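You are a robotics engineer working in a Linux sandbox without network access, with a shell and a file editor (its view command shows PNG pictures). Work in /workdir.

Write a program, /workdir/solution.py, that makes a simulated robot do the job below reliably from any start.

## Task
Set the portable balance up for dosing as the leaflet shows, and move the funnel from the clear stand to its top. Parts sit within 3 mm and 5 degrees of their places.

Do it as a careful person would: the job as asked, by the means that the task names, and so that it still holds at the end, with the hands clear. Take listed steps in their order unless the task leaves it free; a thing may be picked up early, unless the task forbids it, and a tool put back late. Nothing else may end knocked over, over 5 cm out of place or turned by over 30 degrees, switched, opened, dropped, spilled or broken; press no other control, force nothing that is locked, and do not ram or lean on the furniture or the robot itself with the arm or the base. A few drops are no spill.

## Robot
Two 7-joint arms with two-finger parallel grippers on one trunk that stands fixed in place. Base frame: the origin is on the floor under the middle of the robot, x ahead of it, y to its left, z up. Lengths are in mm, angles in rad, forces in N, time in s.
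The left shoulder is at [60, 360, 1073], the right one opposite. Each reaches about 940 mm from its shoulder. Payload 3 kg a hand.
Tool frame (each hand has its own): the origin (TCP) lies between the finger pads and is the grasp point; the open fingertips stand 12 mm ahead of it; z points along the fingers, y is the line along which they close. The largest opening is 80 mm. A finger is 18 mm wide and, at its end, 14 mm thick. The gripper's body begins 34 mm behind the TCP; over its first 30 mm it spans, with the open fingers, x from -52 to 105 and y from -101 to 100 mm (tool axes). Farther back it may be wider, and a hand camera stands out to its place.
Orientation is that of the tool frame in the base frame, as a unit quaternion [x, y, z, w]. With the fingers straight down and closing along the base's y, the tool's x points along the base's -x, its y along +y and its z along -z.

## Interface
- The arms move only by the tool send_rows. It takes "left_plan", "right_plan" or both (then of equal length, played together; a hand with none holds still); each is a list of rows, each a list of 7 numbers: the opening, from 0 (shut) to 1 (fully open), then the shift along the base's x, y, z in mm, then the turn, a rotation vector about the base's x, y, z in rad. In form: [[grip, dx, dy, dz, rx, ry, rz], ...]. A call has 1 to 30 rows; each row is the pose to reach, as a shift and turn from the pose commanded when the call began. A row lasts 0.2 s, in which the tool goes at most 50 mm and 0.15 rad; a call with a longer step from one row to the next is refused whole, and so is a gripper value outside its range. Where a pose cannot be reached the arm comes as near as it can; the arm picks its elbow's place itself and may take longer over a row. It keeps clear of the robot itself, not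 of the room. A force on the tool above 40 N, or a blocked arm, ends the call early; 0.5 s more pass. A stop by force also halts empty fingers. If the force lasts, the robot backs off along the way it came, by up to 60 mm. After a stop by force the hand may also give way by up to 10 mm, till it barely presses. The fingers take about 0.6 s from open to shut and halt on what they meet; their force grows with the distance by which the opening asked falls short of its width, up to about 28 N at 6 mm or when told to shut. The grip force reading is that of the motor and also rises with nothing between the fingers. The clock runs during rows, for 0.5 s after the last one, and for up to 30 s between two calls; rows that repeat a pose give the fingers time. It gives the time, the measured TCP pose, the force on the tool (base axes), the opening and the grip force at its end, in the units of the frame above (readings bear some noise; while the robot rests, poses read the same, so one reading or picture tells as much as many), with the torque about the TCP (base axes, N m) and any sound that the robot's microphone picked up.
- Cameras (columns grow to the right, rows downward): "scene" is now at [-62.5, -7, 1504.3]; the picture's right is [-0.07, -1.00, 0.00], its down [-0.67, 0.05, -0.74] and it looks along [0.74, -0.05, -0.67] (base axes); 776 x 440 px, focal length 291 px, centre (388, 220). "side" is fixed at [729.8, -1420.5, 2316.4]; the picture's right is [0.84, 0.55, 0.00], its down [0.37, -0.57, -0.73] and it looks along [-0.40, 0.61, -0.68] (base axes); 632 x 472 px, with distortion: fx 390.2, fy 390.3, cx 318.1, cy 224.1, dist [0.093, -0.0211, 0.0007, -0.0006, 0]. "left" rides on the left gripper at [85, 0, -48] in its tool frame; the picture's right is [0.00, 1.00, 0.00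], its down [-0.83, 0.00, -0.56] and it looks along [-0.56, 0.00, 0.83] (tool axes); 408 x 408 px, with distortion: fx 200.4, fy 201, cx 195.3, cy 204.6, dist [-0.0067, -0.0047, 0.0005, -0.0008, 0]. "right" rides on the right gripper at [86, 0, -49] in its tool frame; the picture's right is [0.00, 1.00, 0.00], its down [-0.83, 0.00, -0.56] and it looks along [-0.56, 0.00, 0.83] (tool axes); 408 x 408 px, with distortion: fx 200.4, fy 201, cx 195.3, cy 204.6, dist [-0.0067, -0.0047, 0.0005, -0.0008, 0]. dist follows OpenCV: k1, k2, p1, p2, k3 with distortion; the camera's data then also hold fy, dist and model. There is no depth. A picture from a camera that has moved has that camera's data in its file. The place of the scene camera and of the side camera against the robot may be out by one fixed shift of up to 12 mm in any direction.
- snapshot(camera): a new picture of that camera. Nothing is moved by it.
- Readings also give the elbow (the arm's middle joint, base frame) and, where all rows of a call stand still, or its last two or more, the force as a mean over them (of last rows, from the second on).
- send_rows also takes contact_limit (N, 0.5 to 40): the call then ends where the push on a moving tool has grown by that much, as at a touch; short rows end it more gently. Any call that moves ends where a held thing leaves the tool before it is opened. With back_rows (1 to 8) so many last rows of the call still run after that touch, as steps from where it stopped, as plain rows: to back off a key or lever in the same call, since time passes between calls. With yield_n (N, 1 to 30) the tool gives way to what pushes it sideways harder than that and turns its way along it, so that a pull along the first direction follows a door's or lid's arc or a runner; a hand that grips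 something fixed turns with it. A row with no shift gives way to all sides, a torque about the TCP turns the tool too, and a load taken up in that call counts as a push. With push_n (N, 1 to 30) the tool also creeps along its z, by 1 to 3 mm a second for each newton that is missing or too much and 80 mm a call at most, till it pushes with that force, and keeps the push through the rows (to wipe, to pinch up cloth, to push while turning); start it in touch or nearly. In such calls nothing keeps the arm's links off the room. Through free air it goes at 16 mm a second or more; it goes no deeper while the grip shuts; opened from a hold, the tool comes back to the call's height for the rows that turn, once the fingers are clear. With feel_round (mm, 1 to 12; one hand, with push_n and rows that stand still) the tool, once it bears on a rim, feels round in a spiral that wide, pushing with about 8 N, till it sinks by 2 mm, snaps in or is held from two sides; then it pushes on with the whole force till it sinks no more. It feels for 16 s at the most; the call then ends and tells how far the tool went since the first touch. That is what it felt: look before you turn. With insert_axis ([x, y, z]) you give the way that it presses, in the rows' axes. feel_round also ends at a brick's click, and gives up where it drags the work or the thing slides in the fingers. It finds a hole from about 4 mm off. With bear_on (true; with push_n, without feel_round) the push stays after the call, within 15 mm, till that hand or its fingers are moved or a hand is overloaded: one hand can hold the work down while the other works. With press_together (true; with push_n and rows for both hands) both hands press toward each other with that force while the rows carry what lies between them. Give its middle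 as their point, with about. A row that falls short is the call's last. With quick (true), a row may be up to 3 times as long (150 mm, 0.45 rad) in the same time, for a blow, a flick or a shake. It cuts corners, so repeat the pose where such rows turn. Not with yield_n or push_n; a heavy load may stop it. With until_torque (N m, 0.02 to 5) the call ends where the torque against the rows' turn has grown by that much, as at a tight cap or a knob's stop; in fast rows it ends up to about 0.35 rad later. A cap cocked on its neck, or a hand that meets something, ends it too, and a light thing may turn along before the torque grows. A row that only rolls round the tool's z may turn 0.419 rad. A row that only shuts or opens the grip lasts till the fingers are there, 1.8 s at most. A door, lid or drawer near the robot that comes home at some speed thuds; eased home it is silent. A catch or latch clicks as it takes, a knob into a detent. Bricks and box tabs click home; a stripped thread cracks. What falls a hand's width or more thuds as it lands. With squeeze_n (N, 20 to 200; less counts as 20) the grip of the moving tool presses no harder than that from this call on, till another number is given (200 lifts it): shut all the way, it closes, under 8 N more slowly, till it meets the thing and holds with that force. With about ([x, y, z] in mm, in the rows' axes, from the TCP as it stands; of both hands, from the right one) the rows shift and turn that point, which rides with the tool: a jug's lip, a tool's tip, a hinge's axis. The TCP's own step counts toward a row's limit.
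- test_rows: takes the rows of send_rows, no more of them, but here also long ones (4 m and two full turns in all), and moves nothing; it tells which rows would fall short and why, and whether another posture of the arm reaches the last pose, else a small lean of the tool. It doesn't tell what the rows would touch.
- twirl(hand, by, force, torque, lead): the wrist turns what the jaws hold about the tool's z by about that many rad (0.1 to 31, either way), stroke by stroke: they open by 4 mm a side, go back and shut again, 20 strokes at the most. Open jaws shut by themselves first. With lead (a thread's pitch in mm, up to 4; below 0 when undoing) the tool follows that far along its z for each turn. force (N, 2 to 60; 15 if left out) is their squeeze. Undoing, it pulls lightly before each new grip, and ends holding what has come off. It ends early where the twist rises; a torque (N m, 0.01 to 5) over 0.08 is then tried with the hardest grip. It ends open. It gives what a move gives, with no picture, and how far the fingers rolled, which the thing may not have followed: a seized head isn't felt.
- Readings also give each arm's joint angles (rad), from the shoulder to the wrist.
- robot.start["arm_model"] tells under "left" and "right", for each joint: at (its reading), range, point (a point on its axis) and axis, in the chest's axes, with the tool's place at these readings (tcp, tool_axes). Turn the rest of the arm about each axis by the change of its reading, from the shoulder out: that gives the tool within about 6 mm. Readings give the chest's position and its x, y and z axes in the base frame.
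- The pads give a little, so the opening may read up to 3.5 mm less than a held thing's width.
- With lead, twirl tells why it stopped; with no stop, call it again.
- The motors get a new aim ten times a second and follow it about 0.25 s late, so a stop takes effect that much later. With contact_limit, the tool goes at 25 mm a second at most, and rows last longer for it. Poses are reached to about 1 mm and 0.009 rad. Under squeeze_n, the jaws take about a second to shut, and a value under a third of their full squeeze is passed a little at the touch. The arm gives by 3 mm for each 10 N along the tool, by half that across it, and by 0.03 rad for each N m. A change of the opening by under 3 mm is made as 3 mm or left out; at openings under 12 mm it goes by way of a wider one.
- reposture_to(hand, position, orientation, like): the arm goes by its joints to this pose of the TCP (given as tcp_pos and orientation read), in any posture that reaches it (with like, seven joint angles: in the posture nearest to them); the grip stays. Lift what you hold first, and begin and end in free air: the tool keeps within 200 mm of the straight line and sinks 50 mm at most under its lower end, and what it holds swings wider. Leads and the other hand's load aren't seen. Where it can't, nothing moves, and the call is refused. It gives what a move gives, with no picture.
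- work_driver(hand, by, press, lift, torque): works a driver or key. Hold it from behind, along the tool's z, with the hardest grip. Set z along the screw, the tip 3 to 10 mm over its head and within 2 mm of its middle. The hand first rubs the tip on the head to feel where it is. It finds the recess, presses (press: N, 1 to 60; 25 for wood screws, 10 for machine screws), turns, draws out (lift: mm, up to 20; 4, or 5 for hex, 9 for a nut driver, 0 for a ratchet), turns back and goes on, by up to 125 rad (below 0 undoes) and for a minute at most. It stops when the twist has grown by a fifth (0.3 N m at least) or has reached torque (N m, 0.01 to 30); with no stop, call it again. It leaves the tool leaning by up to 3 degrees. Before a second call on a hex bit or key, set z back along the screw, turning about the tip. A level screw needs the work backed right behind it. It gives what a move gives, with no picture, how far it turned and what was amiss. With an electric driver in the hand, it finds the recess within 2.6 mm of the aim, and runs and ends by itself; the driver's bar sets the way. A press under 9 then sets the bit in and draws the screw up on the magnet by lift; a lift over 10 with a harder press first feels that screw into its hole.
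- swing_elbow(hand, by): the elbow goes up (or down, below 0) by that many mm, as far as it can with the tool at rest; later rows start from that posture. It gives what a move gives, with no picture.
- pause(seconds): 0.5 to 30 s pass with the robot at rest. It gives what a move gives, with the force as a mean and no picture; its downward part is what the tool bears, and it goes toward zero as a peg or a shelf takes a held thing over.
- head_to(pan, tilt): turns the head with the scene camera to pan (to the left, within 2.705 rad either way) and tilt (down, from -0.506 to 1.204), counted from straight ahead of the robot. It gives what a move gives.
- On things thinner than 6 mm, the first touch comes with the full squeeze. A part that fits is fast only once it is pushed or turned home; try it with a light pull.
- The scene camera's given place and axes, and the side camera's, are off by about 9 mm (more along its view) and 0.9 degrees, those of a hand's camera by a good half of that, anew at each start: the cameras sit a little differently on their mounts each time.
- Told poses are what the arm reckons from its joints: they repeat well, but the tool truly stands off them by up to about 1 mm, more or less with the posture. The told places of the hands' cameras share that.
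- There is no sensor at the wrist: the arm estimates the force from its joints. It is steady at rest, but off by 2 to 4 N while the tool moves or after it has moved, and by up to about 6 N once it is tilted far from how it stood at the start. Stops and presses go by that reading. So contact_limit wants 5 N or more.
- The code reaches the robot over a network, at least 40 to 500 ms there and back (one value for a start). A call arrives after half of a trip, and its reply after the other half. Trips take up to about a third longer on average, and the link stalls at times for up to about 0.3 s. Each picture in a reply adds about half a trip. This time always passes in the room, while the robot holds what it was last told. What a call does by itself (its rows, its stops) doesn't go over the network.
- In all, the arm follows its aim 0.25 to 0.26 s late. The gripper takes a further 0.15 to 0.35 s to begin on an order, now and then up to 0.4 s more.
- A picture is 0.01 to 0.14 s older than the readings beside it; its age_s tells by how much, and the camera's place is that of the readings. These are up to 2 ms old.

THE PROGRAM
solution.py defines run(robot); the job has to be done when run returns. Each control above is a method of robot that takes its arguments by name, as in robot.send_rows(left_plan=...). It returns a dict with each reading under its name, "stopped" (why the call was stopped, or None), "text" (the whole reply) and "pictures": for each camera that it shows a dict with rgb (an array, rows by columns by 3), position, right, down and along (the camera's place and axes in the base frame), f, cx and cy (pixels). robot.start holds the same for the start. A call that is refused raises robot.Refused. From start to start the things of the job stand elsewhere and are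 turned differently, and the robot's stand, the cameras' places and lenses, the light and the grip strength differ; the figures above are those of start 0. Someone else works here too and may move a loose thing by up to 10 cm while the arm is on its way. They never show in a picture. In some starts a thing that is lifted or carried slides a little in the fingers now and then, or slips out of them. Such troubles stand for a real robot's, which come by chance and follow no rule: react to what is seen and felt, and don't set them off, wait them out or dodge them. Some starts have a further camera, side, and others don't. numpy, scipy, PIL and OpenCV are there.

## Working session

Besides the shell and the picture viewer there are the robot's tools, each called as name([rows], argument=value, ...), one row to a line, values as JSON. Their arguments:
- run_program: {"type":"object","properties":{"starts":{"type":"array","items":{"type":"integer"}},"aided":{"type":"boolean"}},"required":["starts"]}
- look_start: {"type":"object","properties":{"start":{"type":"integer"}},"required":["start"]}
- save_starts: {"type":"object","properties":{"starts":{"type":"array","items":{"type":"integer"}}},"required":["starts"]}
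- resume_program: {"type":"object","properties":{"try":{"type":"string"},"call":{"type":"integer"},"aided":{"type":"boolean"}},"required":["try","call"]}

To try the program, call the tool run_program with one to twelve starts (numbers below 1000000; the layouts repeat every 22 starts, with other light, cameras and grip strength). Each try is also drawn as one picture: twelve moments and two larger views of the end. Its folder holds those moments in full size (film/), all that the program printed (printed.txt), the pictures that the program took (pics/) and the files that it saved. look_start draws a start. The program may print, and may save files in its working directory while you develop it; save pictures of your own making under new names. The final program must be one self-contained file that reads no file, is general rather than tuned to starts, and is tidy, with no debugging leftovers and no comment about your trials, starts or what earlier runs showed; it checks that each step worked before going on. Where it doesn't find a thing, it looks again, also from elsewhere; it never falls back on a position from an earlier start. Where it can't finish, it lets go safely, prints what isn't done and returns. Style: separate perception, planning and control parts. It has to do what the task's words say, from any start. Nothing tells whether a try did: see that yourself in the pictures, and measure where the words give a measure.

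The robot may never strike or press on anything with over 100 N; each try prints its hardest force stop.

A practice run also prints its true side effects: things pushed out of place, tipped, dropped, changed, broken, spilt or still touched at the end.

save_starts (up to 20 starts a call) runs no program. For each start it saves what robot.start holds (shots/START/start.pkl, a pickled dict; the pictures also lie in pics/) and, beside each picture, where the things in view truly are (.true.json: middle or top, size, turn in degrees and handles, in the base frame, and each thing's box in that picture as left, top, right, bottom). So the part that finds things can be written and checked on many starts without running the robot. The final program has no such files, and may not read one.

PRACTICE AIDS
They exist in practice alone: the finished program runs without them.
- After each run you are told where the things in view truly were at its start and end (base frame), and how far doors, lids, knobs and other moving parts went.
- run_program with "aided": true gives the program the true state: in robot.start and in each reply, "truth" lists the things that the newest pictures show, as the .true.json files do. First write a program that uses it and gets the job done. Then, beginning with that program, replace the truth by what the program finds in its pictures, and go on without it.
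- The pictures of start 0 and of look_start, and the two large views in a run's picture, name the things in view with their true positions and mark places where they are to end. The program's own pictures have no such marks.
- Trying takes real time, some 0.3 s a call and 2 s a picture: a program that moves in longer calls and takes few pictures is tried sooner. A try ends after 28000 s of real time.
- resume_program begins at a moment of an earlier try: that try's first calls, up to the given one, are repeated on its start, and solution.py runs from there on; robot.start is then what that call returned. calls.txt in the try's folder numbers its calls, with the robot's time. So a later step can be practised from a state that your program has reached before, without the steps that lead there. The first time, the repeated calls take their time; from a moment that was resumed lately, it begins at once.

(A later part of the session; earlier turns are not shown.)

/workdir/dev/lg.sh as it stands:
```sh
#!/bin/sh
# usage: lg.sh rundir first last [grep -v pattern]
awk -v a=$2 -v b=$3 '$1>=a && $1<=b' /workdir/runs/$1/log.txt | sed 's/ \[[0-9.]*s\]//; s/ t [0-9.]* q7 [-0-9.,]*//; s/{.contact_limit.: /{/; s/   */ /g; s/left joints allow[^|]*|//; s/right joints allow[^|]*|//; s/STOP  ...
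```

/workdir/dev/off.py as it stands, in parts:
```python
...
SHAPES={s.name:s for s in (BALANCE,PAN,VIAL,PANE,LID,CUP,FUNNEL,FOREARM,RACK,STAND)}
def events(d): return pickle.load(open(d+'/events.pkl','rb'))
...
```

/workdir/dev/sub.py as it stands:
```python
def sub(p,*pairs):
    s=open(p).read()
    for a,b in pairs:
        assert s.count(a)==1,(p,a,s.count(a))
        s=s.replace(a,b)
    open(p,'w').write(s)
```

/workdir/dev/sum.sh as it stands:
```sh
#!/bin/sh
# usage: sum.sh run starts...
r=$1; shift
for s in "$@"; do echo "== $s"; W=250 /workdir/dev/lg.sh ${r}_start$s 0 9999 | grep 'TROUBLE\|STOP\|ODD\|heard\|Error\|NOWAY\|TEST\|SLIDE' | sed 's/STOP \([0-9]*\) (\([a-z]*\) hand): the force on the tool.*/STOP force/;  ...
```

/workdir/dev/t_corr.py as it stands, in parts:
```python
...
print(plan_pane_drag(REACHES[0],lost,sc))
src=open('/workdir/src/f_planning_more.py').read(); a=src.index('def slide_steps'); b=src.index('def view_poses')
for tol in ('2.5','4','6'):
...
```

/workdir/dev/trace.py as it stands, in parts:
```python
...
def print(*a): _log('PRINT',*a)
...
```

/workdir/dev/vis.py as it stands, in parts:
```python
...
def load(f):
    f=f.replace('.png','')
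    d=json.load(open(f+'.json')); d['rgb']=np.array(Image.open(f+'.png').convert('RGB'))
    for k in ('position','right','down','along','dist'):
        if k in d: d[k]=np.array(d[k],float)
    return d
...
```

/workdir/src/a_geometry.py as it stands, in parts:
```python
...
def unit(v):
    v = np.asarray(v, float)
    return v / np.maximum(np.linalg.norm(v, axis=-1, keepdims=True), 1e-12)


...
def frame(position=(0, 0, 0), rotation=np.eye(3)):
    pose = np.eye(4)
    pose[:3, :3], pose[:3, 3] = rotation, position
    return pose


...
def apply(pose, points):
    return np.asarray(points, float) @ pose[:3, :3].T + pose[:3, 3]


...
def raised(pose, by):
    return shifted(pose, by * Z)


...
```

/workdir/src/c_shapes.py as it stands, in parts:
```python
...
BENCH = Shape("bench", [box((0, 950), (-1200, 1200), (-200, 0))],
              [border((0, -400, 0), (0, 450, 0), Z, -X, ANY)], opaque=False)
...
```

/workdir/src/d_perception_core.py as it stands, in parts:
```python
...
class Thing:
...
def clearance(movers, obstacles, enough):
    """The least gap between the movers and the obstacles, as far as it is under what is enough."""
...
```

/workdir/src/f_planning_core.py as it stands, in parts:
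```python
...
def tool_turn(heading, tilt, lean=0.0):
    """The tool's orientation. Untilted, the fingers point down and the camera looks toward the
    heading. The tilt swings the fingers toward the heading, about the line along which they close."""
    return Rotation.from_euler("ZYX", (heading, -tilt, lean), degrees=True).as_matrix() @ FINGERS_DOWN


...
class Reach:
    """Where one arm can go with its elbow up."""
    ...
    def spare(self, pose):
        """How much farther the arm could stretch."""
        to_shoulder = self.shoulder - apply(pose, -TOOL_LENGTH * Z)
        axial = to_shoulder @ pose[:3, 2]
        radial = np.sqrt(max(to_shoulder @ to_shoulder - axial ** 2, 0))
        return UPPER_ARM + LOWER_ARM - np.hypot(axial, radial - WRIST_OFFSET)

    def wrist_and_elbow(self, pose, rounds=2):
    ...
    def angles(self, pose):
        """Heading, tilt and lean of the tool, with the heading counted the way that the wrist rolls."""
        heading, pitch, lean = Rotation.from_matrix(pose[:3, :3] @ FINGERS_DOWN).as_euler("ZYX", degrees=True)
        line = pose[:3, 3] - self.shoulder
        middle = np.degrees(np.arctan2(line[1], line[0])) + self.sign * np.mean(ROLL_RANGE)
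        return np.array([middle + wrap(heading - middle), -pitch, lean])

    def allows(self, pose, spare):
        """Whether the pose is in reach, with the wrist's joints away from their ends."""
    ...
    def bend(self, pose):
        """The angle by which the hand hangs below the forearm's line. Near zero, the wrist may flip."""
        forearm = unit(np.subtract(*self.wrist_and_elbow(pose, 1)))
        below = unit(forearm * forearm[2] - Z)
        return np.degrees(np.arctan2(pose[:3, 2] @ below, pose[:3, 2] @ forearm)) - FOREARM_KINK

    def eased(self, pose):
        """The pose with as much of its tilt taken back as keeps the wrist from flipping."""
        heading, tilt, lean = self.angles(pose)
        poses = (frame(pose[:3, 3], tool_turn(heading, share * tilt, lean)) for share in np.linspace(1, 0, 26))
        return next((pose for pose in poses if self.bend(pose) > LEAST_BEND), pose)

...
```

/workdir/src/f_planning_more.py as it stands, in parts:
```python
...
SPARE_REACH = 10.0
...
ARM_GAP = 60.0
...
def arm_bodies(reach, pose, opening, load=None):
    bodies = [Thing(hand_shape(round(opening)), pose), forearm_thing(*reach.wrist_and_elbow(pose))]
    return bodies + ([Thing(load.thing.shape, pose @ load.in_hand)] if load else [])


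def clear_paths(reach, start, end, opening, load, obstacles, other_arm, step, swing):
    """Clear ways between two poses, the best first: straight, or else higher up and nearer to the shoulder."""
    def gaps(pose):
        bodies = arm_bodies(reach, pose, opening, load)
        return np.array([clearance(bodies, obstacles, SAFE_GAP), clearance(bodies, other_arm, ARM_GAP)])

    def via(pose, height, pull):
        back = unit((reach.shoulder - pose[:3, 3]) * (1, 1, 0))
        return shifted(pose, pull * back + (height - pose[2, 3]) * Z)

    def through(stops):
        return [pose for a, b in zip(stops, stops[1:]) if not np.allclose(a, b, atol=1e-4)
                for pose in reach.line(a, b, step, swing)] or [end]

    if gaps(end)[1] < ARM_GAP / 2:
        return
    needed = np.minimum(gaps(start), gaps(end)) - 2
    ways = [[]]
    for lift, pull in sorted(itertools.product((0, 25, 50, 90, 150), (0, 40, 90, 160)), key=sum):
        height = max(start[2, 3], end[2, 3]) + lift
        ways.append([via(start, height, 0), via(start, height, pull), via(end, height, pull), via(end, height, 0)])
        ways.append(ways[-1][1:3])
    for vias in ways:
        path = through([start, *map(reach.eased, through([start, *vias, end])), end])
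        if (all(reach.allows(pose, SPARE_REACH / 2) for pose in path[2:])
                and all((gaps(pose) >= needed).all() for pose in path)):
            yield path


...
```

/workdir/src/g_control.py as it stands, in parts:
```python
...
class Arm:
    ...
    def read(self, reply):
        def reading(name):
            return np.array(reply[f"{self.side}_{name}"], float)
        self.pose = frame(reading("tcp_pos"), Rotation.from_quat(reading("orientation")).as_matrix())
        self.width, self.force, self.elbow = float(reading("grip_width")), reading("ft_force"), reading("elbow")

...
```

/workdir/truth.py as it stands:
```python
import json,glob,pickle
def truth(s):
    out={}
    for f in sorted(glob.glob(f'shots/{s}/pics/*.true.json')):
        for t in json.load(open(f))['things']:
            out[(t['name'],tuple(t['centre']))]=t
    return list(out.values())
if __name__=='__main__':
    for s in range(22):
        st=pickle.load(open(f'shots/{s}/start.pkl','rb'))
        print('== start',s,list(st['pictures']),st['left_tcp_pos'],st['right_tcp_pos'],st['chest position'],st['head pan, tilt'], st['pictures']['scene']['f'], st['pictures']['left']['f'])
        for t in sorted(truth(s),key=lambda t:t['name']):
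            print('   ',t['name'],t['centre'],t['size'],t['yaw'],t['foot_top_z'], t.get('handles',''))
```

```bash
cd /workdir && cat > /tmp/t1.py <<'EOF'
exec(open('/workdir/dev/off.py').read())
d='/workdir/runs/060_start1116'
ev=[e for e in events(d) if e['n']==155][-1]
things=[Thing(SHAPES[nm],p) for nm,p in ev['things']]
st=pickle.load(open('/workdir/shots/0/start.pkl','rb'))
chest = frame(st["chest position"], np.array(st["chest axes"]).T)
R=Reach('left',apply(chest, st["arm_model"]['left']["point"][0]))
obst=things+[Thing(BENCH,frame((450,0,725)))]
start=frame((499.5,330.4,1025.3),tool_turn(0,0))
for end in (frame((634.7,129.3,917.1),tool_turn(-24.2,40)),frame((617,93.2,917.1),tool_turn(-24.2,40))):
    print('allows',R.allows(end,5),R.spare(end),'bend',R.bend(end),'clear',clearance(arm_bodies(R,end,20),obst,15), R.angles(R.eased(end)))
    for dz in range(-100,101,20):
        p=raised(end,dz); wrist,elbow=R.wrist_and_elbow(p)
        outward = unit(unit(wrist - elbow) + unit(wrist - R.shoulder)) @ p[:3, :3]
        print(dz,R.allows(p,5),'bend %.0f'%R.bend(p),'ang %.1f'%np.degrees(np.arccos(outward[2])),'roll %.0f'%np.degrees(np.arctan2(outward[1], -outward[0])),'stretch %.0f'%np.linalg.norm(wrist-R.shoulder))
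    print(len(list(clear_paths(R,start,end,20,None,obst,[],42,7.5))))
EOF
OMP_NUM_THREADS=1 python3 /tmp/t1.py
```

```text
allows False 297.3003994245418 bend -16.358879883546862 clear 15 [-24.2  19.2  -0. ]
-100 True bend -27 ang 26.0 roll -7 stretch 541
-80 True bend -25 ang 23.7 roll -15 stretch 511
-60 False bend -23 ang 17.4 roll -17 stretch 459
-40 False bend -21 ang 15.9 roll -9 stretch 437
-20 False bend -19 ang 17.3 roll -3 stretch 429
0 False bend -16 ang 19.5 roll 0 stretch 424
20 True bend -14 ang 22.0 roll 2 stretch 421
40 True bend -11 ang 24.6 roll 3 stretch 420
60 True bend -8 ang 27.3 roll 3 stretch 419
80 True bend -6 ang 30.1 roll 3 stretch 420
100 True bend -3 ang 32.8 roll 3 stretch 421
0
allows False 299.01475292944343 bend -16.544864125229573 clear 15 [-24.2  19.2  -0. ]
-100 True bend -28 ang 27.2 roll 5 stretch 548
-80 True bend -26 ang 26.0 roll 14 stretch 524
-60 False bend -24 ang 15.6 roll 19 stretch 450
-40 False bend -21 ang 14.8 roll 7 stretch 431
-20 False bend -19 ang 16.8 roll 2 stretch 425
0 False bend -17 ang 19.2 roll 0 stretch 421
20 True bend -14 ang 21.8 roll -1 stretch 419
40 True bend -11 ang 24.4 roll -2 stretch 417
60 True bend -9 ang 27.2 roll -2 stretch 417
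80 True bend -6 ang 29.9 roll -2 stretch 418
100 True bend -3 ang 32.7 roll -2 stretch 420
0
```

```bash
cd /workdir && for r in 026_start6 028_start18 032_start11 035_start24 019_start2 025_start14 025_start18 027_start0 036_start40 040_start8 020_start2 024_start6 056_start11; do echo "== $r"; grep -B5 "TROUBLE the .* slipped out" runs/$r/log.txt | grep "rows\|TEXT" | tail -4 | sed 's/q7.*STOP/STOP/; s/q7.*//; s/ f \[[^]]*\]//; s/  */ /g' | cut -c1-150; done
```

```text
== 026_start6
132 rows l 3 [0. 0. 0.] g0 -> [894.1 242.5 754.8] w 49.6 t 207.8 
133 rows l 9 [ 0. 0. 30.] g0 {'contact_limit': 12.0} -> [893.7 242.6 785.1] w 49.6 t 210.2 
134 rows l 10 [ 0. 0. 141.6] g0 -> [894.1 243.2 848. ] w 0.0 t 211.8 STOP stopped in row 5 (left hand): the held thing left the tool; the commanded po
134 TEXT left joints allow a turn about the tool's z of: [3.665, -2.443] | stopped in row 5 (left hand): the held thing left the tool; the commanded p
== 028_start18
350 rows l 8 [ 0. 0. -23.5] g70 {'contact_limit': 7.0} -> [912.8 202.9 756.8] w 70.5 t 576.5 
352 rows l 3 [0. 0. 0.] g0 -> [912.8 202.9 757.1] w 48.0 t 578.7 
353 rows l 9 [ 0. 0. 30.] g0 {'contact_limit': 12.0} -> [912.7 203.1 786.7] w 8.2 t 581.1 STOP stopped in row 9 (left hand): the held thing left the t
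353 TEXT left joints allow a turn about the tool's z of: [0.873, -5.934] | stopped in row 9 (left hand): the held thing left the tool; the commanded p
== 032_start11
300 rows l 8 [ 0. 0. -23.5] g70 {'contact_limit': 7.0} -> [907.1 227.6 756. ] w 70.0 t 542.9 
302 rows l 3 [0. 0. 0.] g0 -> [907.3 227.5 756.2] w 48.2 t 545.3 
303 rows l 9 [ 0. 0. 30.] g0 {'contact_limit': 12.0} -> [907.5 227.5 782. ] w 38.1 t 547.2 STOP stopped in row 7 (left hand): the held thing left the 
303 TEXT left joints allow a turn about the tool's z of: [4.014, -2.443] | stopped in row 7 (left hand): the held thing left the tool; the commanded p
== 035_start24
335 rows l 8 [ 0. 0. -23.5] g70 {'contact_limit': 7.0} -> [907.6 226.5 754.6] w 70.2 t 497.0 
337 rows l 3 [0. 0. 0.] g0 -> [907.5 226.4 754.4] w 48.1 t 498.8 
338 rows l 9 [ 0. 0. 30.] g0 {'contact_limit': 12.0} -> [907.9 226.5 784.3] w 38.2 t 501.1 STOP stopped in row 9 (left hand): the held thing left the 
338 TEXT left joints allow a turn about the tool's z of: [1.047, -5.585] | stopped in row 9 (left hand): the held thing left the tool; the commanded p
== 019_start2
245 rows l 3 [0. 0. 0.] g0 -> [705.6 130.9 828.8] w 2.8 t 361.3 
246 rows l 9 [ 0. 0. 30.] g0 {'contact_limit': 12.0} -> [705.2 131.3 855.1] w 0.0 t 363.1 STOP stopped in row 8 (left hand): the held thing left the t
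246 TEXT left joints allow a turn about the tool's z of: [4.887, -2.967] | stopped in row 8 (left hand): the held thing left the tool; the commanded p
== 025_start14
320 rows l 3 [0. 0. 0.] g0 -> [693.1 210.2 827.6] w 2.8 t 504.3 
321 rows l 9 [ 0. 0. 30.] g0 {'contact_limit': 12.0} -> [693.1 209.6 854. ] w 0.0 t 506.2 STOP stopped in row 8 (left hand): the held thing left the t
321 TEXT left joints allow a turn about the tool's z of: [4.014, -2.793] | stopped in row 8 (left hand): the held thing left the tool; the commanded p
== 025_start18
243 rows l 3 [0. 0. 0.] g0 -> [649.3 123. 826.7] w 2.5 t 437.7 
244 rows l 9 [ 0. 0. 30.] g0 {'contact_limit': 12.0} -> [649.6 122.5 856.9] w 2.5 t 440.3 
245 rows l 9 [ 0. 0. 133.4] g0 -> [649.6 123.5 907.1] w 0.0 t 441.7 STOP stopped in row 4 (left hand): the held thing left the tool; the commanded pos
245 TEXT left joints allow a turn about the tool's z of: [4.189, -2.618] | stopped in row 4 (left hand): the held thing left the tool; the commanded p
== 027_start0
119 rows l 3 [0. 0. 0.] g0 -> [721.8 283.6 826.4] w 2.9 t 184.0 
120 rows l 9 [ 0. 0. 30.] g0 {'contact_limit': 12.0} -> [721.7 283.3 853.5] w 0.0 t 186.0 STOP stopped in row 8 (left hand): the held thing left the t
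120 TEXT left joints allow a turn about the tool's z of: [4.363, -2.443] | stopped in row 8 (left hand): the held thing left the tool; the commanded p
121 rows l 4 [ 0. 0. 20.] g0 -> [721.9 283.4 873.5] w 0.0 t 187.5 
== 036_start40
238 rows l 3 [0. 0. 0.] g0 -> [651.2 123.7 815. ] w 2.7 t 419.7 
239 rows l 9 [ 0. 0. 30.] g0 {'contact_limit': 12.0} -> [651.2 123.4 845.1] w 2.7 t 422.2 
240 rows l 9 [ 0. 0. 138.7] g0 -> [651.3 123.3 895.8] w 0.0 t 423.8 STOP stopped in row 4 (left hand): the held thing left the tool; the commanded pos
240 TEXT left joints allow a turn about the tool's z of: [4.189, -2.793] | stopped in row 4 (left hand): the held thing left the tool; the commanded p
== 040_start8
110 rows l 3 [0. 0. 0.] g0 -> [639.1 253. 813.9] w 2.7 t 321.9 
111 rows l 9 [ 0. 0. 30.] g0 {'contact_limit': 12.0} -> [638.5 253.3 844.1] w 2.7 t 324.4 
112 rows l 9 [ 0. 0. 138.7] g0 -> [638.9 252.8 949.7] w 0.0 t 326.4 STOP stopped in row 7 (left hand): the held thing left the tool; the commanded pos
112 TEXT left joints allow a turn about the tool's z of: [4.363, -1.92] | stopped in row 7 (left hand): the held thing left the tool; the commanded po
== 020_start2
52 rows r 9 [ 0. 0. 30.] g0 {'contact_limit': 12.0} -> [ 732.3 -240.7 784. ] w 33.0 t 113.5 
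53 rows r 10 [ 0. 0. 141.8] g0 -> [ 731.9 -240.8 925.6] w 33.0 t 116.0 
54 rows r 9 [ 43.8 209.9 0.2] g0 -> [ 752.3 -147.2 925.6] w 0.0 t 117.3 STOP stopped in row 4 (right hand): the held thing left the tool; the commande
54 TEXT right joints allow a turn about the tool's z of: [2.094, -4.538] | heard: thud | stopped in row 4 (right hand): the held thing left the tool; 
== 024_start6
76 rows r 3 [0. 0. 0.] g0 -> [ 667.4 -182.7 753.6] w 33.0 t 117.7 
77 rows r 9 [ 0. 0. 30.] g0 {'contact_limit': 12.0} -> [ 667.5 -182.3 783.1] w 33.0 t 120.0 
78 rows r 10 [ 0. 0. 143.] g0 -> [ 667.3 -182.3 901.3] w 0.0 t 122.1 STOP stopped in row 8 (right hand): the held thing left the tool; the commanded p
78 TEXT right joints allow a turn about the tool's z of: [2.793, -4.189] | heard: thud | stopped in row 8 (right hand): the held thing left the tool; 
== 056_start11
76 rows r 3 [0. 0. 0.] g0 -> [ 714.2 -200.2 754.1] w 33.3 t 134.4 
77 rows r 9 [ 0. 0. 30.] g0 {'contact_limit': 12.0} -> [ 714. -200.4 783.6] w 33.3 t 137.0 
78 rows r 10 [ 0. 0. 147.3] g0 -> [ 713.7 -200.5 872.6] w 0.0 t 138.9 STOP stopped in row 6 (right hand): the held thing left the tool; the commanded 
78 TEXT right joints allow a turn about the tool's z of: [2.793, -4.014] | stopped in row 6 (right hand): the held thing left the tool; the commanded 
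```

```bash
cd /workdir && python3 - <<'EOF'
exec(open('dev/sub.py').read())
sub('src/f_planning_more.py',
('''    if gaps(end)[1] < ARM_GAP / 2:
''','''    if gaps(end)[1] < ARM_GAP / 2 or reach.spare(end) < SPARE_REACH / 2:
'''),
('''for pose in path[2:])
''','''for pose in path[2:-2])
'''))
EOF
OMP_NUM_THREADS=1 python3 /tmp/t1.py | grep -v "bend"; grep -l "has no clear way" runs/05[5-9]*/log.txt runs/06*/log.txt runs/058*/printed.txt 2>/dev/null; cat runs/058_start1105/printed.txt; cat dev/build.sh
```

```text
25
25
runs/060_start1116/log.txt
runs/060_start1118/log.txt
runs/058_start1105/printed.txt
Trying again, as the left arm has no clear way.
Trying again, as the left arm has no clear way.
Trying again, as the lid slipped out of the fingers.
The balance is set up.
#!/bin/sh
# usage: build.sh [extra dev files...]  -> solution.py
cd /workdir && python3 - "$@" <<'PY'
import sys,glob,re
parts=[open(f).read().strip('\n') for f in sorted(glob.glob('src/*.py'))+sys.argv[1:]]
open('solution.py','w').write(re.sub(r'\n{4,}','\n\n\n','\n\n\n'.join(parts))+'\n')
PY
python3 -m py_compile solution.py
```

```bash
cd /workdir && dev/build.sh dev/trace.py && cat dev/chk.sh
```

```text
#!/bin/sh
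# usage: chk.sh run  -> one block per start: troubles, unseen things, the closing print
for d in /workdir/runs/$1_start*; do s=${d##*start}; /workdir/dev/sum.sh $1 $s; grep 'is_seen.*False' $d/log.txt | cut -c1-110 | head -${F:-3}; grep 'PRINT' $d/log.txt | grep -v 'Trying again\|is set up'; done
```

run_program(starts=[2214,2215,2216,2217,2218,2219,2220,2221,2222,2223,2224,2225])

```text
start 2214: the program ran to its end; ended at 662 s after 372 calls; force stops 0; side effects: none; picture: runs/061_start2214/film.png
truly, at the start (base frame, mm): black vial pan middle [638.0, -193.0, 738.0], turned -80.0 degrees; dosing vial middle [728.0, -256.0, 753.0], turned -78.0 degrees; glass pane middle [713.0, 247.0, 782.0], turned -27.0 degrees; glass pane middle [695.0, 212.0, 782.0], turned -27.0 degrees; glass pane middle [677.0, 176.0, 782.0], turned -27.0 degrees; glass pane middle [659.0, 140.0, 782.0], turned -27.0 degrees; shield lid middle [905.0, 189.0, 740.0], turned -114.0 degrees; black funnel cup middle [822.0, -272.0, 810.0], turned -97.0 degrees; powder funnel middle [813.0, -341.0, 795.0], turned -97.0 degrees; clear stand middle [817.0, -307.0, 767.0], turned -97.0 degrees; pane rack middle [686.0, 194.0, 739.0], turned -117.0 degrees; portable balance middle [780.0, -50.0, 798.0], turned -90.0 degrees
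truly, at the end (base frame, mm): black vial pan middle [778.0, -26.0, 787.0], turned -64.0 degrees; dosing vial middle [778.0, -26.0, 816.0], turned -63.0 degrees; glass pane middle [763.0, 29.0, 820.0], turned 16.0 degrees; glass pane middle [723.0, -41.0, 820.0], turned -74.0 degrees; glass pane middle [833.0, -11.0, 820.0], turned -75.0 degrees; glass pane middle [793.0, -81.0, 820.0], turned 16.0 degrees; shield lid middle [777.0, -26.0, 880.0], turned -74.0 degrees; black funnel cup middle [778.0, -26.0, 896.0], turned -134.0 degrees; powder funnel middle [778.0, -26.0, 894.0], turned -96.0 degrees; pane rack middle [685.0, 192.0, 739.0], turned -117.0 degrees; clear stand middle [817.0, -305.0, 767.0], turned -97.0 degrees

start 2215: the program ran to its end; ended at 688 s after 407 calls; force stops 0; side effects: none; picture: runs/061_start2215/film.png
truly, at the start (base frame, mm): black vial pan middle [633.0, -206.0, 738.0], turned -72.0 degrees; dosing vial middle [687.0, -352.0, 753.0], turned -88.0 degrees; glass pane middle [625.0, 226.0, 782.0], turned 34.0 degrees; glass pane middle [647.0, 193.0, 782.0], turned 34.0 degrees; glass pane middle [669.0, 160.0, 782.0], turned 34.0 degrees; glass pane middle [691.0, 126.0, 782.0], turned 34.0 degrees; shield lid middle [903.0, 233.0, 740.0], turned -95.0 degrees; black funnel cup middle [873.0, -220.0, 810.0], turned -130.0 degrees; powder funnel middle [828.0, -274.0, 795.0], turned -130.0 degrees; pane rack middle [658.0, 176.0, 739.0], turned -56.0 degrees; portable balance middle [780.0, -50.0, 798.0], turned -90.0 degrees; clear stand middle [850.0, -248.0, 767.0], turned -130.0 degrees
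truly, at the end (base frame, mm): black vial pan middle [773.0, -36.0, 787.0], turned -58.0 degrees; dosing vial middle [773.0, -36.0, 816.0], turned -82.0 degrees; glass pane middle [760.0, 19.0, 820.0], turned 14.0 degrees; glass pane middle [718.0, -50.0, 820.0], turned -76.0 degrees; glass pane middle [829.0, -22.0, 820.0], turned -76.0 degrees; glass pane middle [787.0, -91.0, 820.0], turned -166.0 degrees; shield lid middle [774.0, -35.0, 880.0], turned -76.0 degrees; black funnel cup middle [774.0, -35.0, 896.0], turned -138.0 degrees; powder funnel middle [774.0, -35.0, 894.0], turned -131.0 degrees; pane rack middle [657.0, 177.0, 739.0], turned -57.0 degrees; clear stand middle [850.0, -247.0, 767.0], turned -130.0 degrees

start 2216: the program ran to its end; ended at 572 s after 389 calls; force stops 0; side effects: none; picture: runs/061_start2216/film.png
truly, at the start (base frame, mm): black vial pan middle [629.0, -176.0, 738.0], turned -97.0 degrees; dosing vial middle [620.0, -261.0, 753.0], turned -90.0 degrees; glass pane middle [678.0, 197.0, 782.0], turned -24.0 degrees; glass pane middle [661.0, 160.0, 782.0], turned -24.0 degrees; glass pane middle [645.0, 124.0, 782.0], turned -24.0 degrees; glass pane middle [629.0, 87.0, 782.0], turned -24.0 degrees; shield lid middle [821.0, 170.0, 740.0], turned -94.0 degrees; black funnel cup middle [834.0, -261.0, 810.0], turned -69.0 degrees; powder funnel middle [858.0, -327.0, 795.0], turned -69.0 degrees; pane rack middle [653.0, 142.0, 739.0], turned -114.0 degrees; portable balance middle [780.0, -50.0, 798.0], turned -90.0 degrees; clear stand middle [846.0, -295.0, 767.0], turned -69.0 degrees
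truly, at the end (base frame, mm): black vial pan middle [779.0, -26.0, 787.0], turned -111.0 degrees; dosing vial middle [779.0, -26.0, 816.0], turned -80.0 degrees; glass pane middle [795.0, -80.0, 820.0], turned 16.0 degrees; glass pane middle [763.0, 29.0, 820.0], turned 16.0 degrees; glass pane middle [724.0, -41.0, 820.0], turned -74.0 degrees; glass pane middle [833.0, -9.0, 820.0], turned -74.0 degrees; shield lid middle [779.0, -26.0, 880.0], turned -74.0 degrees; black funnel cup middle [780.0, -26.0, 896.0], turned -54.0 degrees; powder funnel middle [780.0, -26.0, 894.0], turned -69.0 degrees; pane rack middle [653.0, 141.0, 739.0], turned -114.0 degrees; clear stand middle [846.0, -294.0, 767.0], turned -69.0 degrees

start 2217: the program ran to its end; ended at 640 s after 390 calls; force stops 0; side effects: none; picture: runs/061_start2217/film.png
truly, at the start (base frame, mm): black vial pan middle [712.0, -220.0, 738.0], turned -103.0 degrees; dosing vial middle [633.0, -251.0, 753.0], turned -116.0 degrees; glass pane middle [677.0, 191.0, 782.0], turned 7.0 degrees; glass pane middle [683.0, 152.0, 782.0], turned 7.0 degrees; glass pane middle [688.0, 112.0, 782.0], turned 7.0 degrees; glass pane middle [693.0, 72.0, 782.0], turned 7.0 degrees; shield lid middle [907.0, 208.0, 740.0], turned -104.0 degrees; black funnel cup middle [858.0, -241.0, 810.0], turned -100.0 degrees; powder funnel middle [846.0, -310.0, 795.0], turned -100.0 degrees; pane rack middle [685.0, 132.0, 739.0], turned -83.0 degrees; clear stand middle [852.0, -276.0, 767.0], turned -100.0 degrees; portable balance middle [780.0, -50.0, 798.0], turned -90.0 degrees
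truly, at the end (base frame, mm): black vial pan middle [770.0, -34.0, 787.0], turned -43.0 degrees; dosing vial middle [769.0, -34.0, 816.0], turned -101.0 degrees; glass pane middle [755.0, 20.0, 820.0], turned 15.0 degrees; glass pane middle [715.0, -49.0, 820.0], turned -75.0 degrees; glass pane middle [785.0, -89.0, 820.0], turned 15.0 degrees; glass pane middle [825.0, -21.0, 820.0], turned -75.0 degrees; shield lid middle [771.0, -34.0, 880.0], turned -75.0 degrees; black funnel cup middle [771.0, -34.0, 896.0], turned -130.0 degrees; powder funnel middle [771.0, -34.0, 894.0], turned -100.0 degrees; pane rack middle [685.0, 132.0, 739.0], turned -83.0 degrees; clear stand middle [852.0, -274.0, 767.0], turned -100.0 degrees

start 2218: the program ran to its end; ended at 663 s after 427 calls; force stops 0; side effects: none; picture: runs/061_start2218/film.png
truly, at the start (base frame, mm): black vial pan middle [712.0, -219.0, 738.0], turned -120.0 degrees; dosing vial middle [689.0, -374.0, 753.0], turned -126.0 degrees; glass pane middle [699.0, 234.0, 782.0], turned -23.0 degrees; glass pane middle [684.0, 197.0, 782.0], turned -23.0 degrees; glass pane middle [668.0, 160.0, 782.0], turned -23.0 degrees; glass pane middle [652.0, 124.0, 782.0], turned -23.0 degrees; shield lid middle [914.0, 205.0, 740.0], turned -119.0 degrees; black funnel cup middle [841.0, -254.0, 810.0], turned -110.0 degrees; powder funnel middle [817.0, -319.0, 795.0], turned -110.0 degrees; pane rack middle [676.0, 179.0, 739.0], turned -113.0 degrees; clear stand middle [829.0, -287.0, 767.0], turned -110.0 degrees; portable balance middle [780.0, -50.0, 798.0], turned -90.0 degrees
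truly, at the end (base frame, mm): black vial pan middle [771.0, -35.0, 787.0], turned -121.0 degrees; dosing vial middle [771.0, -34.0, 816.0], turned -120.0 degrees; glass pane middle [827.0, -22.0, 820.0], turned -76.0 degrees; glass pane middle [757.0, 20.0, 820.0], turned 14.0 degrees; glass pane middle [715.0, -49.0, 820.0], turned -76.0 degrees; glass pane middle [785.0, -90.0, 820.0], turned 14.0 degrees; shield lid middle [771.0, -34.0, 880.0], turned -76.0 degrees; black funnel cup middle [771.0, -34.0, 896.0], turned -133.0 degrees; powder funnel middle [771.0, -34.0, 894.0], turned -111.0 degrees; pane rack middle [676.0, 179.0, 739.0], turned -113.0 degrees; clear stand middle [829.0, -285.0, 767.0], turned -110.0 degrees

start 2219: the program ran to its end; ended at 169 s after 102 calls; force stops 0; side effects: none; picture: runs/061_start2219/film.png
truly, at the start (base frame, mm): black vial pan middle [710.0, -194.0, 738.0], turned -67.0 degrees; dosing vial middle [617.0, -331.0, 753.0], turned -103.0 degrees; glass pane middle [694.0, 207.0, 782.0], turned 13.0 degrees; glass pane middle [704.0, 168.0, 782.0], turned 13.0 degrees; glass pane middle [713.0, 129.0, 782.0], turned 13.0 degrees; glass pane middle [722.0, 90.0, 782.0], turned 13.0 degrees; shield lid middle [888.0, 242.0, 740.0], turned -105.0 degrees; black funnel cup middle [856.0, -309.0, 810.0], turned -83.0 degrees; powder funnel middle [865.0, -379.0, 795.0], turned -83.0 degrees; pane rack middle [708.0, 148.0, 739.0], turned -77.0 degrees; portable balance middle [780.0, -50.0, 798.0], turned -90.0 degrees
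truly, at the end (base frame, mm): black vial pan middle [779.0, -25.0, 787.0], turned -59.0 degrees; dosing vial middle [617.0, -331.0, 753.0], turned -103.0 degrees; glass pane middle [694.0, 207.0, 782.0], turned 13.0 degrees; glass pane middle [704.0, 168.0, 782.0], turned 13.0 degrees; glass pane middle [713.0, 129.0, 782.0], turned 13.0 degrees; glass pane middle [722.0, 90.0, 782.0], turned 13.0 degrees; shield lid middle [888.0, 242.0, 740.0], turned -105.0 degrees; black funnel cup middle [856.0, -309.0, 810.0], turned -83.0 degrees; powder funnel middle [865.0, -379.0, 795.0], turned -83.0 degrees; pane rack middle [708.0, 148.0, 739.0], turned -77.0 degrees; clear stand middle [861.0, -345.0, 767.0], turned -83.0 degrees

start 2220: the program ran to its end; ended at 642 s after 375 calls; force stops 0; side effects: none; picture: runs/061_start2220/film.png
truly, at the start (base frame, mm): black vial pan middle [757.0, -271.0, 738.0], turned -88.0 degrees; dosing vial middle [776.0, -332.0, 753.0], turned -115.0 degrees; glass pane middle [649.0, 215.0, 782.0], turned -4.0 degrees; glass pane middle [646.0, 175.0, 782.0], turned -4.0 degrees; glass pane middle [643.0, 135.0, 782.0], turned -4.0 degrees; glass pane middle [641.0, 95.0, 782.0], turned -4.0 degrees; shield lid middle [801.0, 125.0, 740.0], turned -86.0 degrees; black funnel cup middle [945.0, -205.0, 810.0], turned -126.0 degrees; powder funnel middle [903.0, -262.0, 795.0], turned -126.0 degrees; pane rack middle [645.0, 155.0, 739.0], turned -94.0 degrees; portable balance middle [780.0, -50.0, 798.0], turned -90.0 degrees; clear stand middle [923.0, -234.0, 767.0], turned -126.0 degrees
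truly, at the end (base frame, mm): black vial pan middle [770.0, -42.0, 787.0], turned -60.0 degrees; dosing vial middle [770.0, -42.0, 816.0], turned -100.0 degrees; glass pane middle [756.0, 13.0, 820.0], turned 14.0 degrees; glass pane middle [714.0, -55.0, 820.0], turned -76.0 degrees; glass pane middle [784.0, -97.0, 820.0], turned 14.0 degrees; glass pane middle [825.0, -26.0, 820.0], turned -76.0 degrees; shield lid middle [770.0, -41.0, 880.0], turned -76.0 degrees; black funnel cup middle [769.0, -40.0, 896.0], turned -145.0 degrees; powder funnel middle [769.0, -40.0, 894.0], turned -130.0 degrees; pane rack middle [645.0, 161.0, 739.0], turned -95.0 degrees

start 2221: the program ran to its end; ended at 585 s after 373 calls; force stops 0; side effects: none; picture: runs/061_start2221/film.png
truly, at the start (base frame, mm): black vial pan middle [607.0, -105.0, 738.0], turned -106.0 degrees; dosing vial middle [604.0, -284.0, 753.0], turned -94.0 degrees; glass pane middle [691.0, 292.0, 782.0], turned 15.0 degrees; glass pane middle [701.0, 253.0, 782.0], turned 15.0 degrees; glass pane middle [711.0, 215.0, 782.0], turned 15.0 degrees; glass pane middle [722.0, 176.0, 782.0], turned 15.0 degrees; shield lid middle [932.0, 215.0, 740.0], turned -99.0 degrees; black funnel cup middle [822.0, -199.0, 810.0], turned -94.0 degrees; powder funnel middle [817.0, -269.0, 795.0], turned -94.0 degrees; pane rack middle [706.0, 234.0, 739.0], turned -75.0 degrees; clear stand middle [819.0, -235.0, 767.0], turned -94.0 degrees; portable balance middle [780.0, -50.0, 798.0], turned -90.0 degrees
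truly, at the end (base frame, mm): black vial pan middle [781.0, -27.0, 787.0], turned -91.0 degrees; dosing vial middle [781.0, -27.0, 816.0], turned -80.0 degrees; glass pane middle [765.0, 27.0, 820.0], turned 15.0 degrees; glass pane middle [725.0, -41.0, 820.0], turned -75.0 degrees; glass pane middle [795.0, -82.0, 820.0], turned 15.0 degrees; glass pane middle [836.0, -12.0, 820.0], turned -75.0 degrees; shield lid middle [780.0, -28.0, 880.0], turned -75.0 degrees; black funnel cup middle [779.0, -27.0, 896.0], turned -57.0 degrees; powder funnel middle [779.0, -27.0, 894.0], turned -94.0 degrees; pane rack middle [706.0, 233.0, 739.0], turned -75.0 degrees; clear stand middle [819.0, -236.0, 767.0], turned -94.0 degrees

start 2222: the program ran to its end; ended at 605 s after 364 calls; force stops 0; side effects: none; picture: runs/061_start2222/film.png
truly, at the start (base frame, mm): black vial pan middle [618.0, -160.0, 738.0], turned -79.0 degrees; dosing vial middle [679.0, -326.0, 753.0], turned -109.0 degrees; glass pane middle [722.0, 281.0, 782.0], turned -3.0 degrees; glass pane middle [720.0, 241.0, 782.0], turned -3.0 degrees; glass pane middle [718.0, 201.0, 782.0], turned -3.0 degrees; glass pane middle [716.0, 161.0, 782.0], turned -3.0 degrees; shield lid middle [864.0, 125.0, 740.0], turned -85.0 degrees; black funnel cup middle [843.0, -267.0, 810.0], turned -74.0 degrees; powder funnel middle [862.0, -334.0, 795.0], turned -74.0 degrees; pane rack middle [719.0, 221.0, 739.0], turned -93.0 degrees; portable balance middle [780.0, -50.0, 798.0], turned -90.0 degrees; clear stand middle [853.0, -301.0, 767.0], turned -74.0 degrees
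truly, at the end (base frame, mm): black vial pan middle [770.0, -49.0, 787.0], turned -65.0 degrees; dosing vial middle [770.0, -48.0, 816.0], turned -95.0 degrees; glass pane middle [756.0, 7.0, 820.0], turned 14.0 degrees; glass pane middle [715.0, -63.0, 820.0], turned -76.0 degrees; glass pane middle [784.0, -104.0, 820.0], turned 14.0 degrees; glass pane middle [826.0, -35.0, 820.0], turned -76.0 degrees; shield lid middle [770.0, -49.0, 880.0], turned -76.0 degrees; black funnel cup middle [771.0, -48.0, 896.0], turned -54.0 degrees; powder funnel middle [771.0, -48.0, 894.0], turned -76.0 degrees; pane rack middle [719.0, 222.0, 739.0], turned -93.0 degrees; clear stand middle [853.0, -300.0, 767.0], turned -74.0 degrees

start 2223: the program ran to its end; ended at 618 s after 401 calls; force stops 0; side effects: none; picture: runs/061_start2223/film.png
truly, at the start (base frame, mm): black vial pan middle [615.0, -124.0, 738.0], turned -93.0 degrees; dosing vial middle [635.0, -288.0, 753.0], turned -88.0 degrees; glass pane middle [684.0, 238.0, 782.0], turned 15.0 degrees; glass pane middle [695.0, 199.0, 782.0], turned 15.0 degrees; glass pane middle [705.0, 160.0, 782.0], turned 15.0 degrees; glass pane middle [716.0, 122.0, 782.0], turned 15.0 degrees; shield lid middle [879.0, 203.0, 740.0], turned -91.0 degrees; black funnel cup middle [871.0, -245.0, 810.0], turned -120.0 degrees; powder funnel middle [835.0, -306.0, 795.0], turned -120.0 degrees; clear stand middle [852.0, -276.0, 767.0], turned -120.0 degrees; pane rack middle [700.0, 180.0, 739.0], turned -75.0 degrees; portable balance middle [780.0, -50.0, 798.0], turned -90.0 degrees
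truly, at the end (base frame, mm): black vial pan middle [772.0, -36.0, 787.0], turned -80.0 degrees; dosing vial middle [772.0, -36.0, 816.0], turned -75.0 degrees; glass pane middle [718.0, -50.0, 820.0], turned -77.0 degrees; glass pane middle [786.0, -92.0, 820.0], turned 14.0 degrees; glass pane middle [828.0, -23.0, 820.0], turned -77.0 degrees; glass pane middle [760.0, 19.0, 820.0], turned -166.0 degrees; shield lid middle [773.0, -36.0, 880.0], turned -77.0 degrees; black funnel cup middle [773.0, -36.0, 896.0], turned -138.0 degrees; powder funnel middle [773.0, -36.0, 894.0], turned -121.0 degrees; pane rack middle [700.0, 181.0, 739.0], turned -74.0 degrees; clear stand middle [852.0, -276.0, 767.0], turned -120.0 degrees

start 2224: the program ran to its end; ended at 699 s after 390 calls; force stops 0; side effects: none; picture: runs/061_start2224/film.png
truly, at the start (base frame, mm): black vial pan middle [733.0, -240.0, 738.0], turned -108.0 degrees; dosing vial middle [735.0, -334.0, 753.0], turned -81.0 degrees; glass pane middle [737.0, 205.0, 782.0], turned -14.0 degrees; glass pane middle [728.0, 167.0, 782.0], turned -14.0 degrees; glass pane middle [719.0, 128.0, 782.0], turned -14.0 degrees; glass pane middle [709.0, 89.0, 782.0], turned -14.0 degrees; shield lid middle [909.0, 225.0, 740.0], turned -84.0 degrees; black funnel cup middle [842.0, -305.0, 810.0], turned -71.0 degrees; powder funnel middle [865.0, -371.0, 795.0], turned -71.0 degrees; pane rack middle [723.0, 147.0, 739.0], turned -104.0 degrees; portable balance middle [780.0, -50.0, 798.0], turned -90.0 degrees
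truly, at the end (base frame, mm): black vial pan middle [774.0, -30.0, 787.0], turned -69.0 degrees; dosing vial middle [774.0, -31.0, 816.0], turned -73.0 degrees; glass pane middle [759.0, 25.0, 820.0], turned 16.0 degrees; glass pane middle [719.0, -46.0, 820.0], turned -74.0 degrees; glass pane middle [791.0, -85.0, 820.0], turned 16.0 degrees; glass pane middle [829.0, -15.0, 820.0], turned -74.0 degrees; shield lid middle [774.0, -31.0, 880.0], turned -74.0 degrees; black funnel cup middle [773.0, -30.0, 896.0], turned -55.0 degrees; powder funnel middle [773.0, -30.0, 894.0], turned -70.0 degrees; pane rack middle [723.0, 148.0, 739.0], turned -103.0 degrees; clear stand middle [854.0, -339.0, 767.0], turned -71.0 degrees

start 2225: the program ran to its end; ended at 585 s after 383 calls; force stops 0; side effects: none; picture: runs/061_start2225/film.png
truly, at the start (base frame, mm): black vial pan middle [716.0, -259.0, 738.0], turned -91.0 degrees; dosing vial middle [661.0, -342.0, 753.0], turned -124.0 degrees; glass pane middle [626.0, 237.0, 782.0], turned 5.0 degrees; glass pane middle [629.0, 197.0, 782.0], turned 5.0 degrees; glass pane middle [633.0, 157.0, 782.0], turned 5.0 degrees; glass pane middle [636.0, 117.0, 782.0], turned 5.0 degrees; shield lid middle [834.0, 223.0, 740.0], turned -53.0 degrees; black funnel cup middle [858.0, -306.0, 810.0], turned -122.0 degrees; powder funnel middle [821.0, -366.0, 795.0], turned -122.0 degrees; pane rack middle [631.0, 177.0, 739.0], turned -85.0 degrees
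truly, at the end (base frame, mm): black vial pan middle [778.0, -24.0, 787.0], turned -74.0 degrees; dosing vial middle [779.0, -25.0, 816.0], turned -116.0 degrees; glass pane middle [761.0, 30.0, 820.0], turned 17.0 degrees; glass pane middle [724.0, -40.0, 820.0], turned -74.0 degrees; glass pane middle [794.0, -79.0, 820.0], turned 17.0 degrees; glass pane middle [833.0, -7.0, 820.0], turned -74.0 degrees; shield lid middle [778.0, -24.0, 880.0], turned -74.0 degrees; black funnel cup middle [779.0, -25.0, 896.0], turned -128.0 degrees; powder funnel middle [779.0, -25.0, 894.0], turned -121.0 degrees; pane rack middle [631.0, 177.0, 739.0], turned -86.0 degrees; clear stand middle [839.0, -337.0, 767.0], turned -122.0 degrees
```

```bash
cd /workdir && for d in runs/061_*; do echo "${d##*start}: $(grep 'PRINT\|SLIDE' $d/log.txt | grep -v 'is set up' | cut -c1-100 | tr '\n' ';')"; done; W=170 dev/lg.sh 061_start2219 80 102 | grep -v "rows" ; grep "vial" runs/061_start2219/log.txt | head -5 | cut -c1-150
```

```text
2214: 
2215: 230 measure_held pane True off seat [ -0.6   0.  105.4   0.1   0.3   0.3] SLIDE [4.2 1.2 1.1] [0.5s];
2216: 366 measure_held funnel True off seat [ 1.7 -0.  95.2 -0.1 -1.   0. ] SLIDE [ 2.  -0.3 -3.4] [0.6s];
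2217: 154 measure_held pane True off seat [ -0.8  -0.6 119.5  -0.2   0.1  -0. ] SLIDE [ -0.5   0.1 -10.9] ;160 measure_held pane True off seat [  0.3  -0.9 105.1  -0.1   0.2  -0. ] SLIDE [ -0.4   0.3 -10.6] ;163 measure_held pane True off seat [  0.3  -0.8 105.1  -0.2   0.1  -0. ] SLIDE [ -0.5   0.2 -10.8] ;169 measure_held pane True off seat [ -0.5  -1.2 105.4  -0.1   0.5  -0.1] SLIDE [ -0.5   0.1 -10.5] ;175 measure_held pane True off seat [ -0.9  -0.8 105.3  -0.2   0.1  -0. ] SLIDE [ -0.5   0.  -11.1] ;
2218: 
2219: 83 measure_held pan True off seat [-0.3  0.4 29.8 -0.5  0.1 -0. ] SLIDE [-0.2 -0.3 -5.9] [0.7s];89 measure_held pan True off seat [-0.6 -0.  10.6  0.1 -0.2 -0. ] SLIDE [-0.2 -0.3 -5.9] [0.6s];95 PRINT Stopped, as the vial or its place is out of reach.;102 PRINT Not done: the vial in the pan; the back pane in its slots; the right pane in its slots; th;
2220: 
2221: 
2222: 
2223: 275 PRINT Trying again, as the lid slipped out of the fingers.;
2224: 279 PRINT Trying again, as the lid is not where it was.;
2225: 
83 is_seen pan True (779.5 -24.9 804.7 y15.9 l0.5) 0.80 0.73
83 is_seen balance True (779.9 -25.2 726.0 y15.9 l0.0) 0.72 0.67
83 measure_held pan True off seat [-0.3 0.4 29.8 -0.5 0.1 -0. ] SLIDE [-0.2 -0.3 -5.9]
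89 is_seen pan True (779.4 -25.3 785.6 y15.9 l0.2) 0.72 0.54
89 is_seen balance True (780.0 -25.2 726.0 y15.9 l0.0) 0.65 0.69
89 measure_held pan True off seat [-0.6 -0. 10.6 0.1 -0.2 -0. ] SLIDE [-0.2 -0.3 -5.9]
94 is_seen pan True (780.0 -25.8 774.9 y15.9 l0.3) 0.68 0.71
94 measure_seated the pan on the spindle [0.3 0.3] [ 0. -0.3 -0.1 0.2 -0.1 0. ]
95 plan_step NONE
95 TROUBLE STUCK the vial or its place is out of reach
95 PRINT Stopped, as the vial or its place is out of reach.
102 PRINT Not done: the vial in the pan; the back pane in its slots; the right pane in its slots; the front pane in its slots; the left pane in its slots; the lid on the 
40 is_seen vial True (997.0 -137.7 726.0 y-0.0 l0.0) 0.29 [0.1s]
40 seek vial True (997.0 -137.7 726.0 y-0.0 l0.0) [3.5s]
95 TROUBLE STUCK the vial or its place is out of reach
95 PRINT Stopped, as the vial or its place is out of reach.
102 PRINT Not done: the vial in the pan; the back pane in its slots; the right pane in its slots; the front pane in its slots; the left pane in its sl
```

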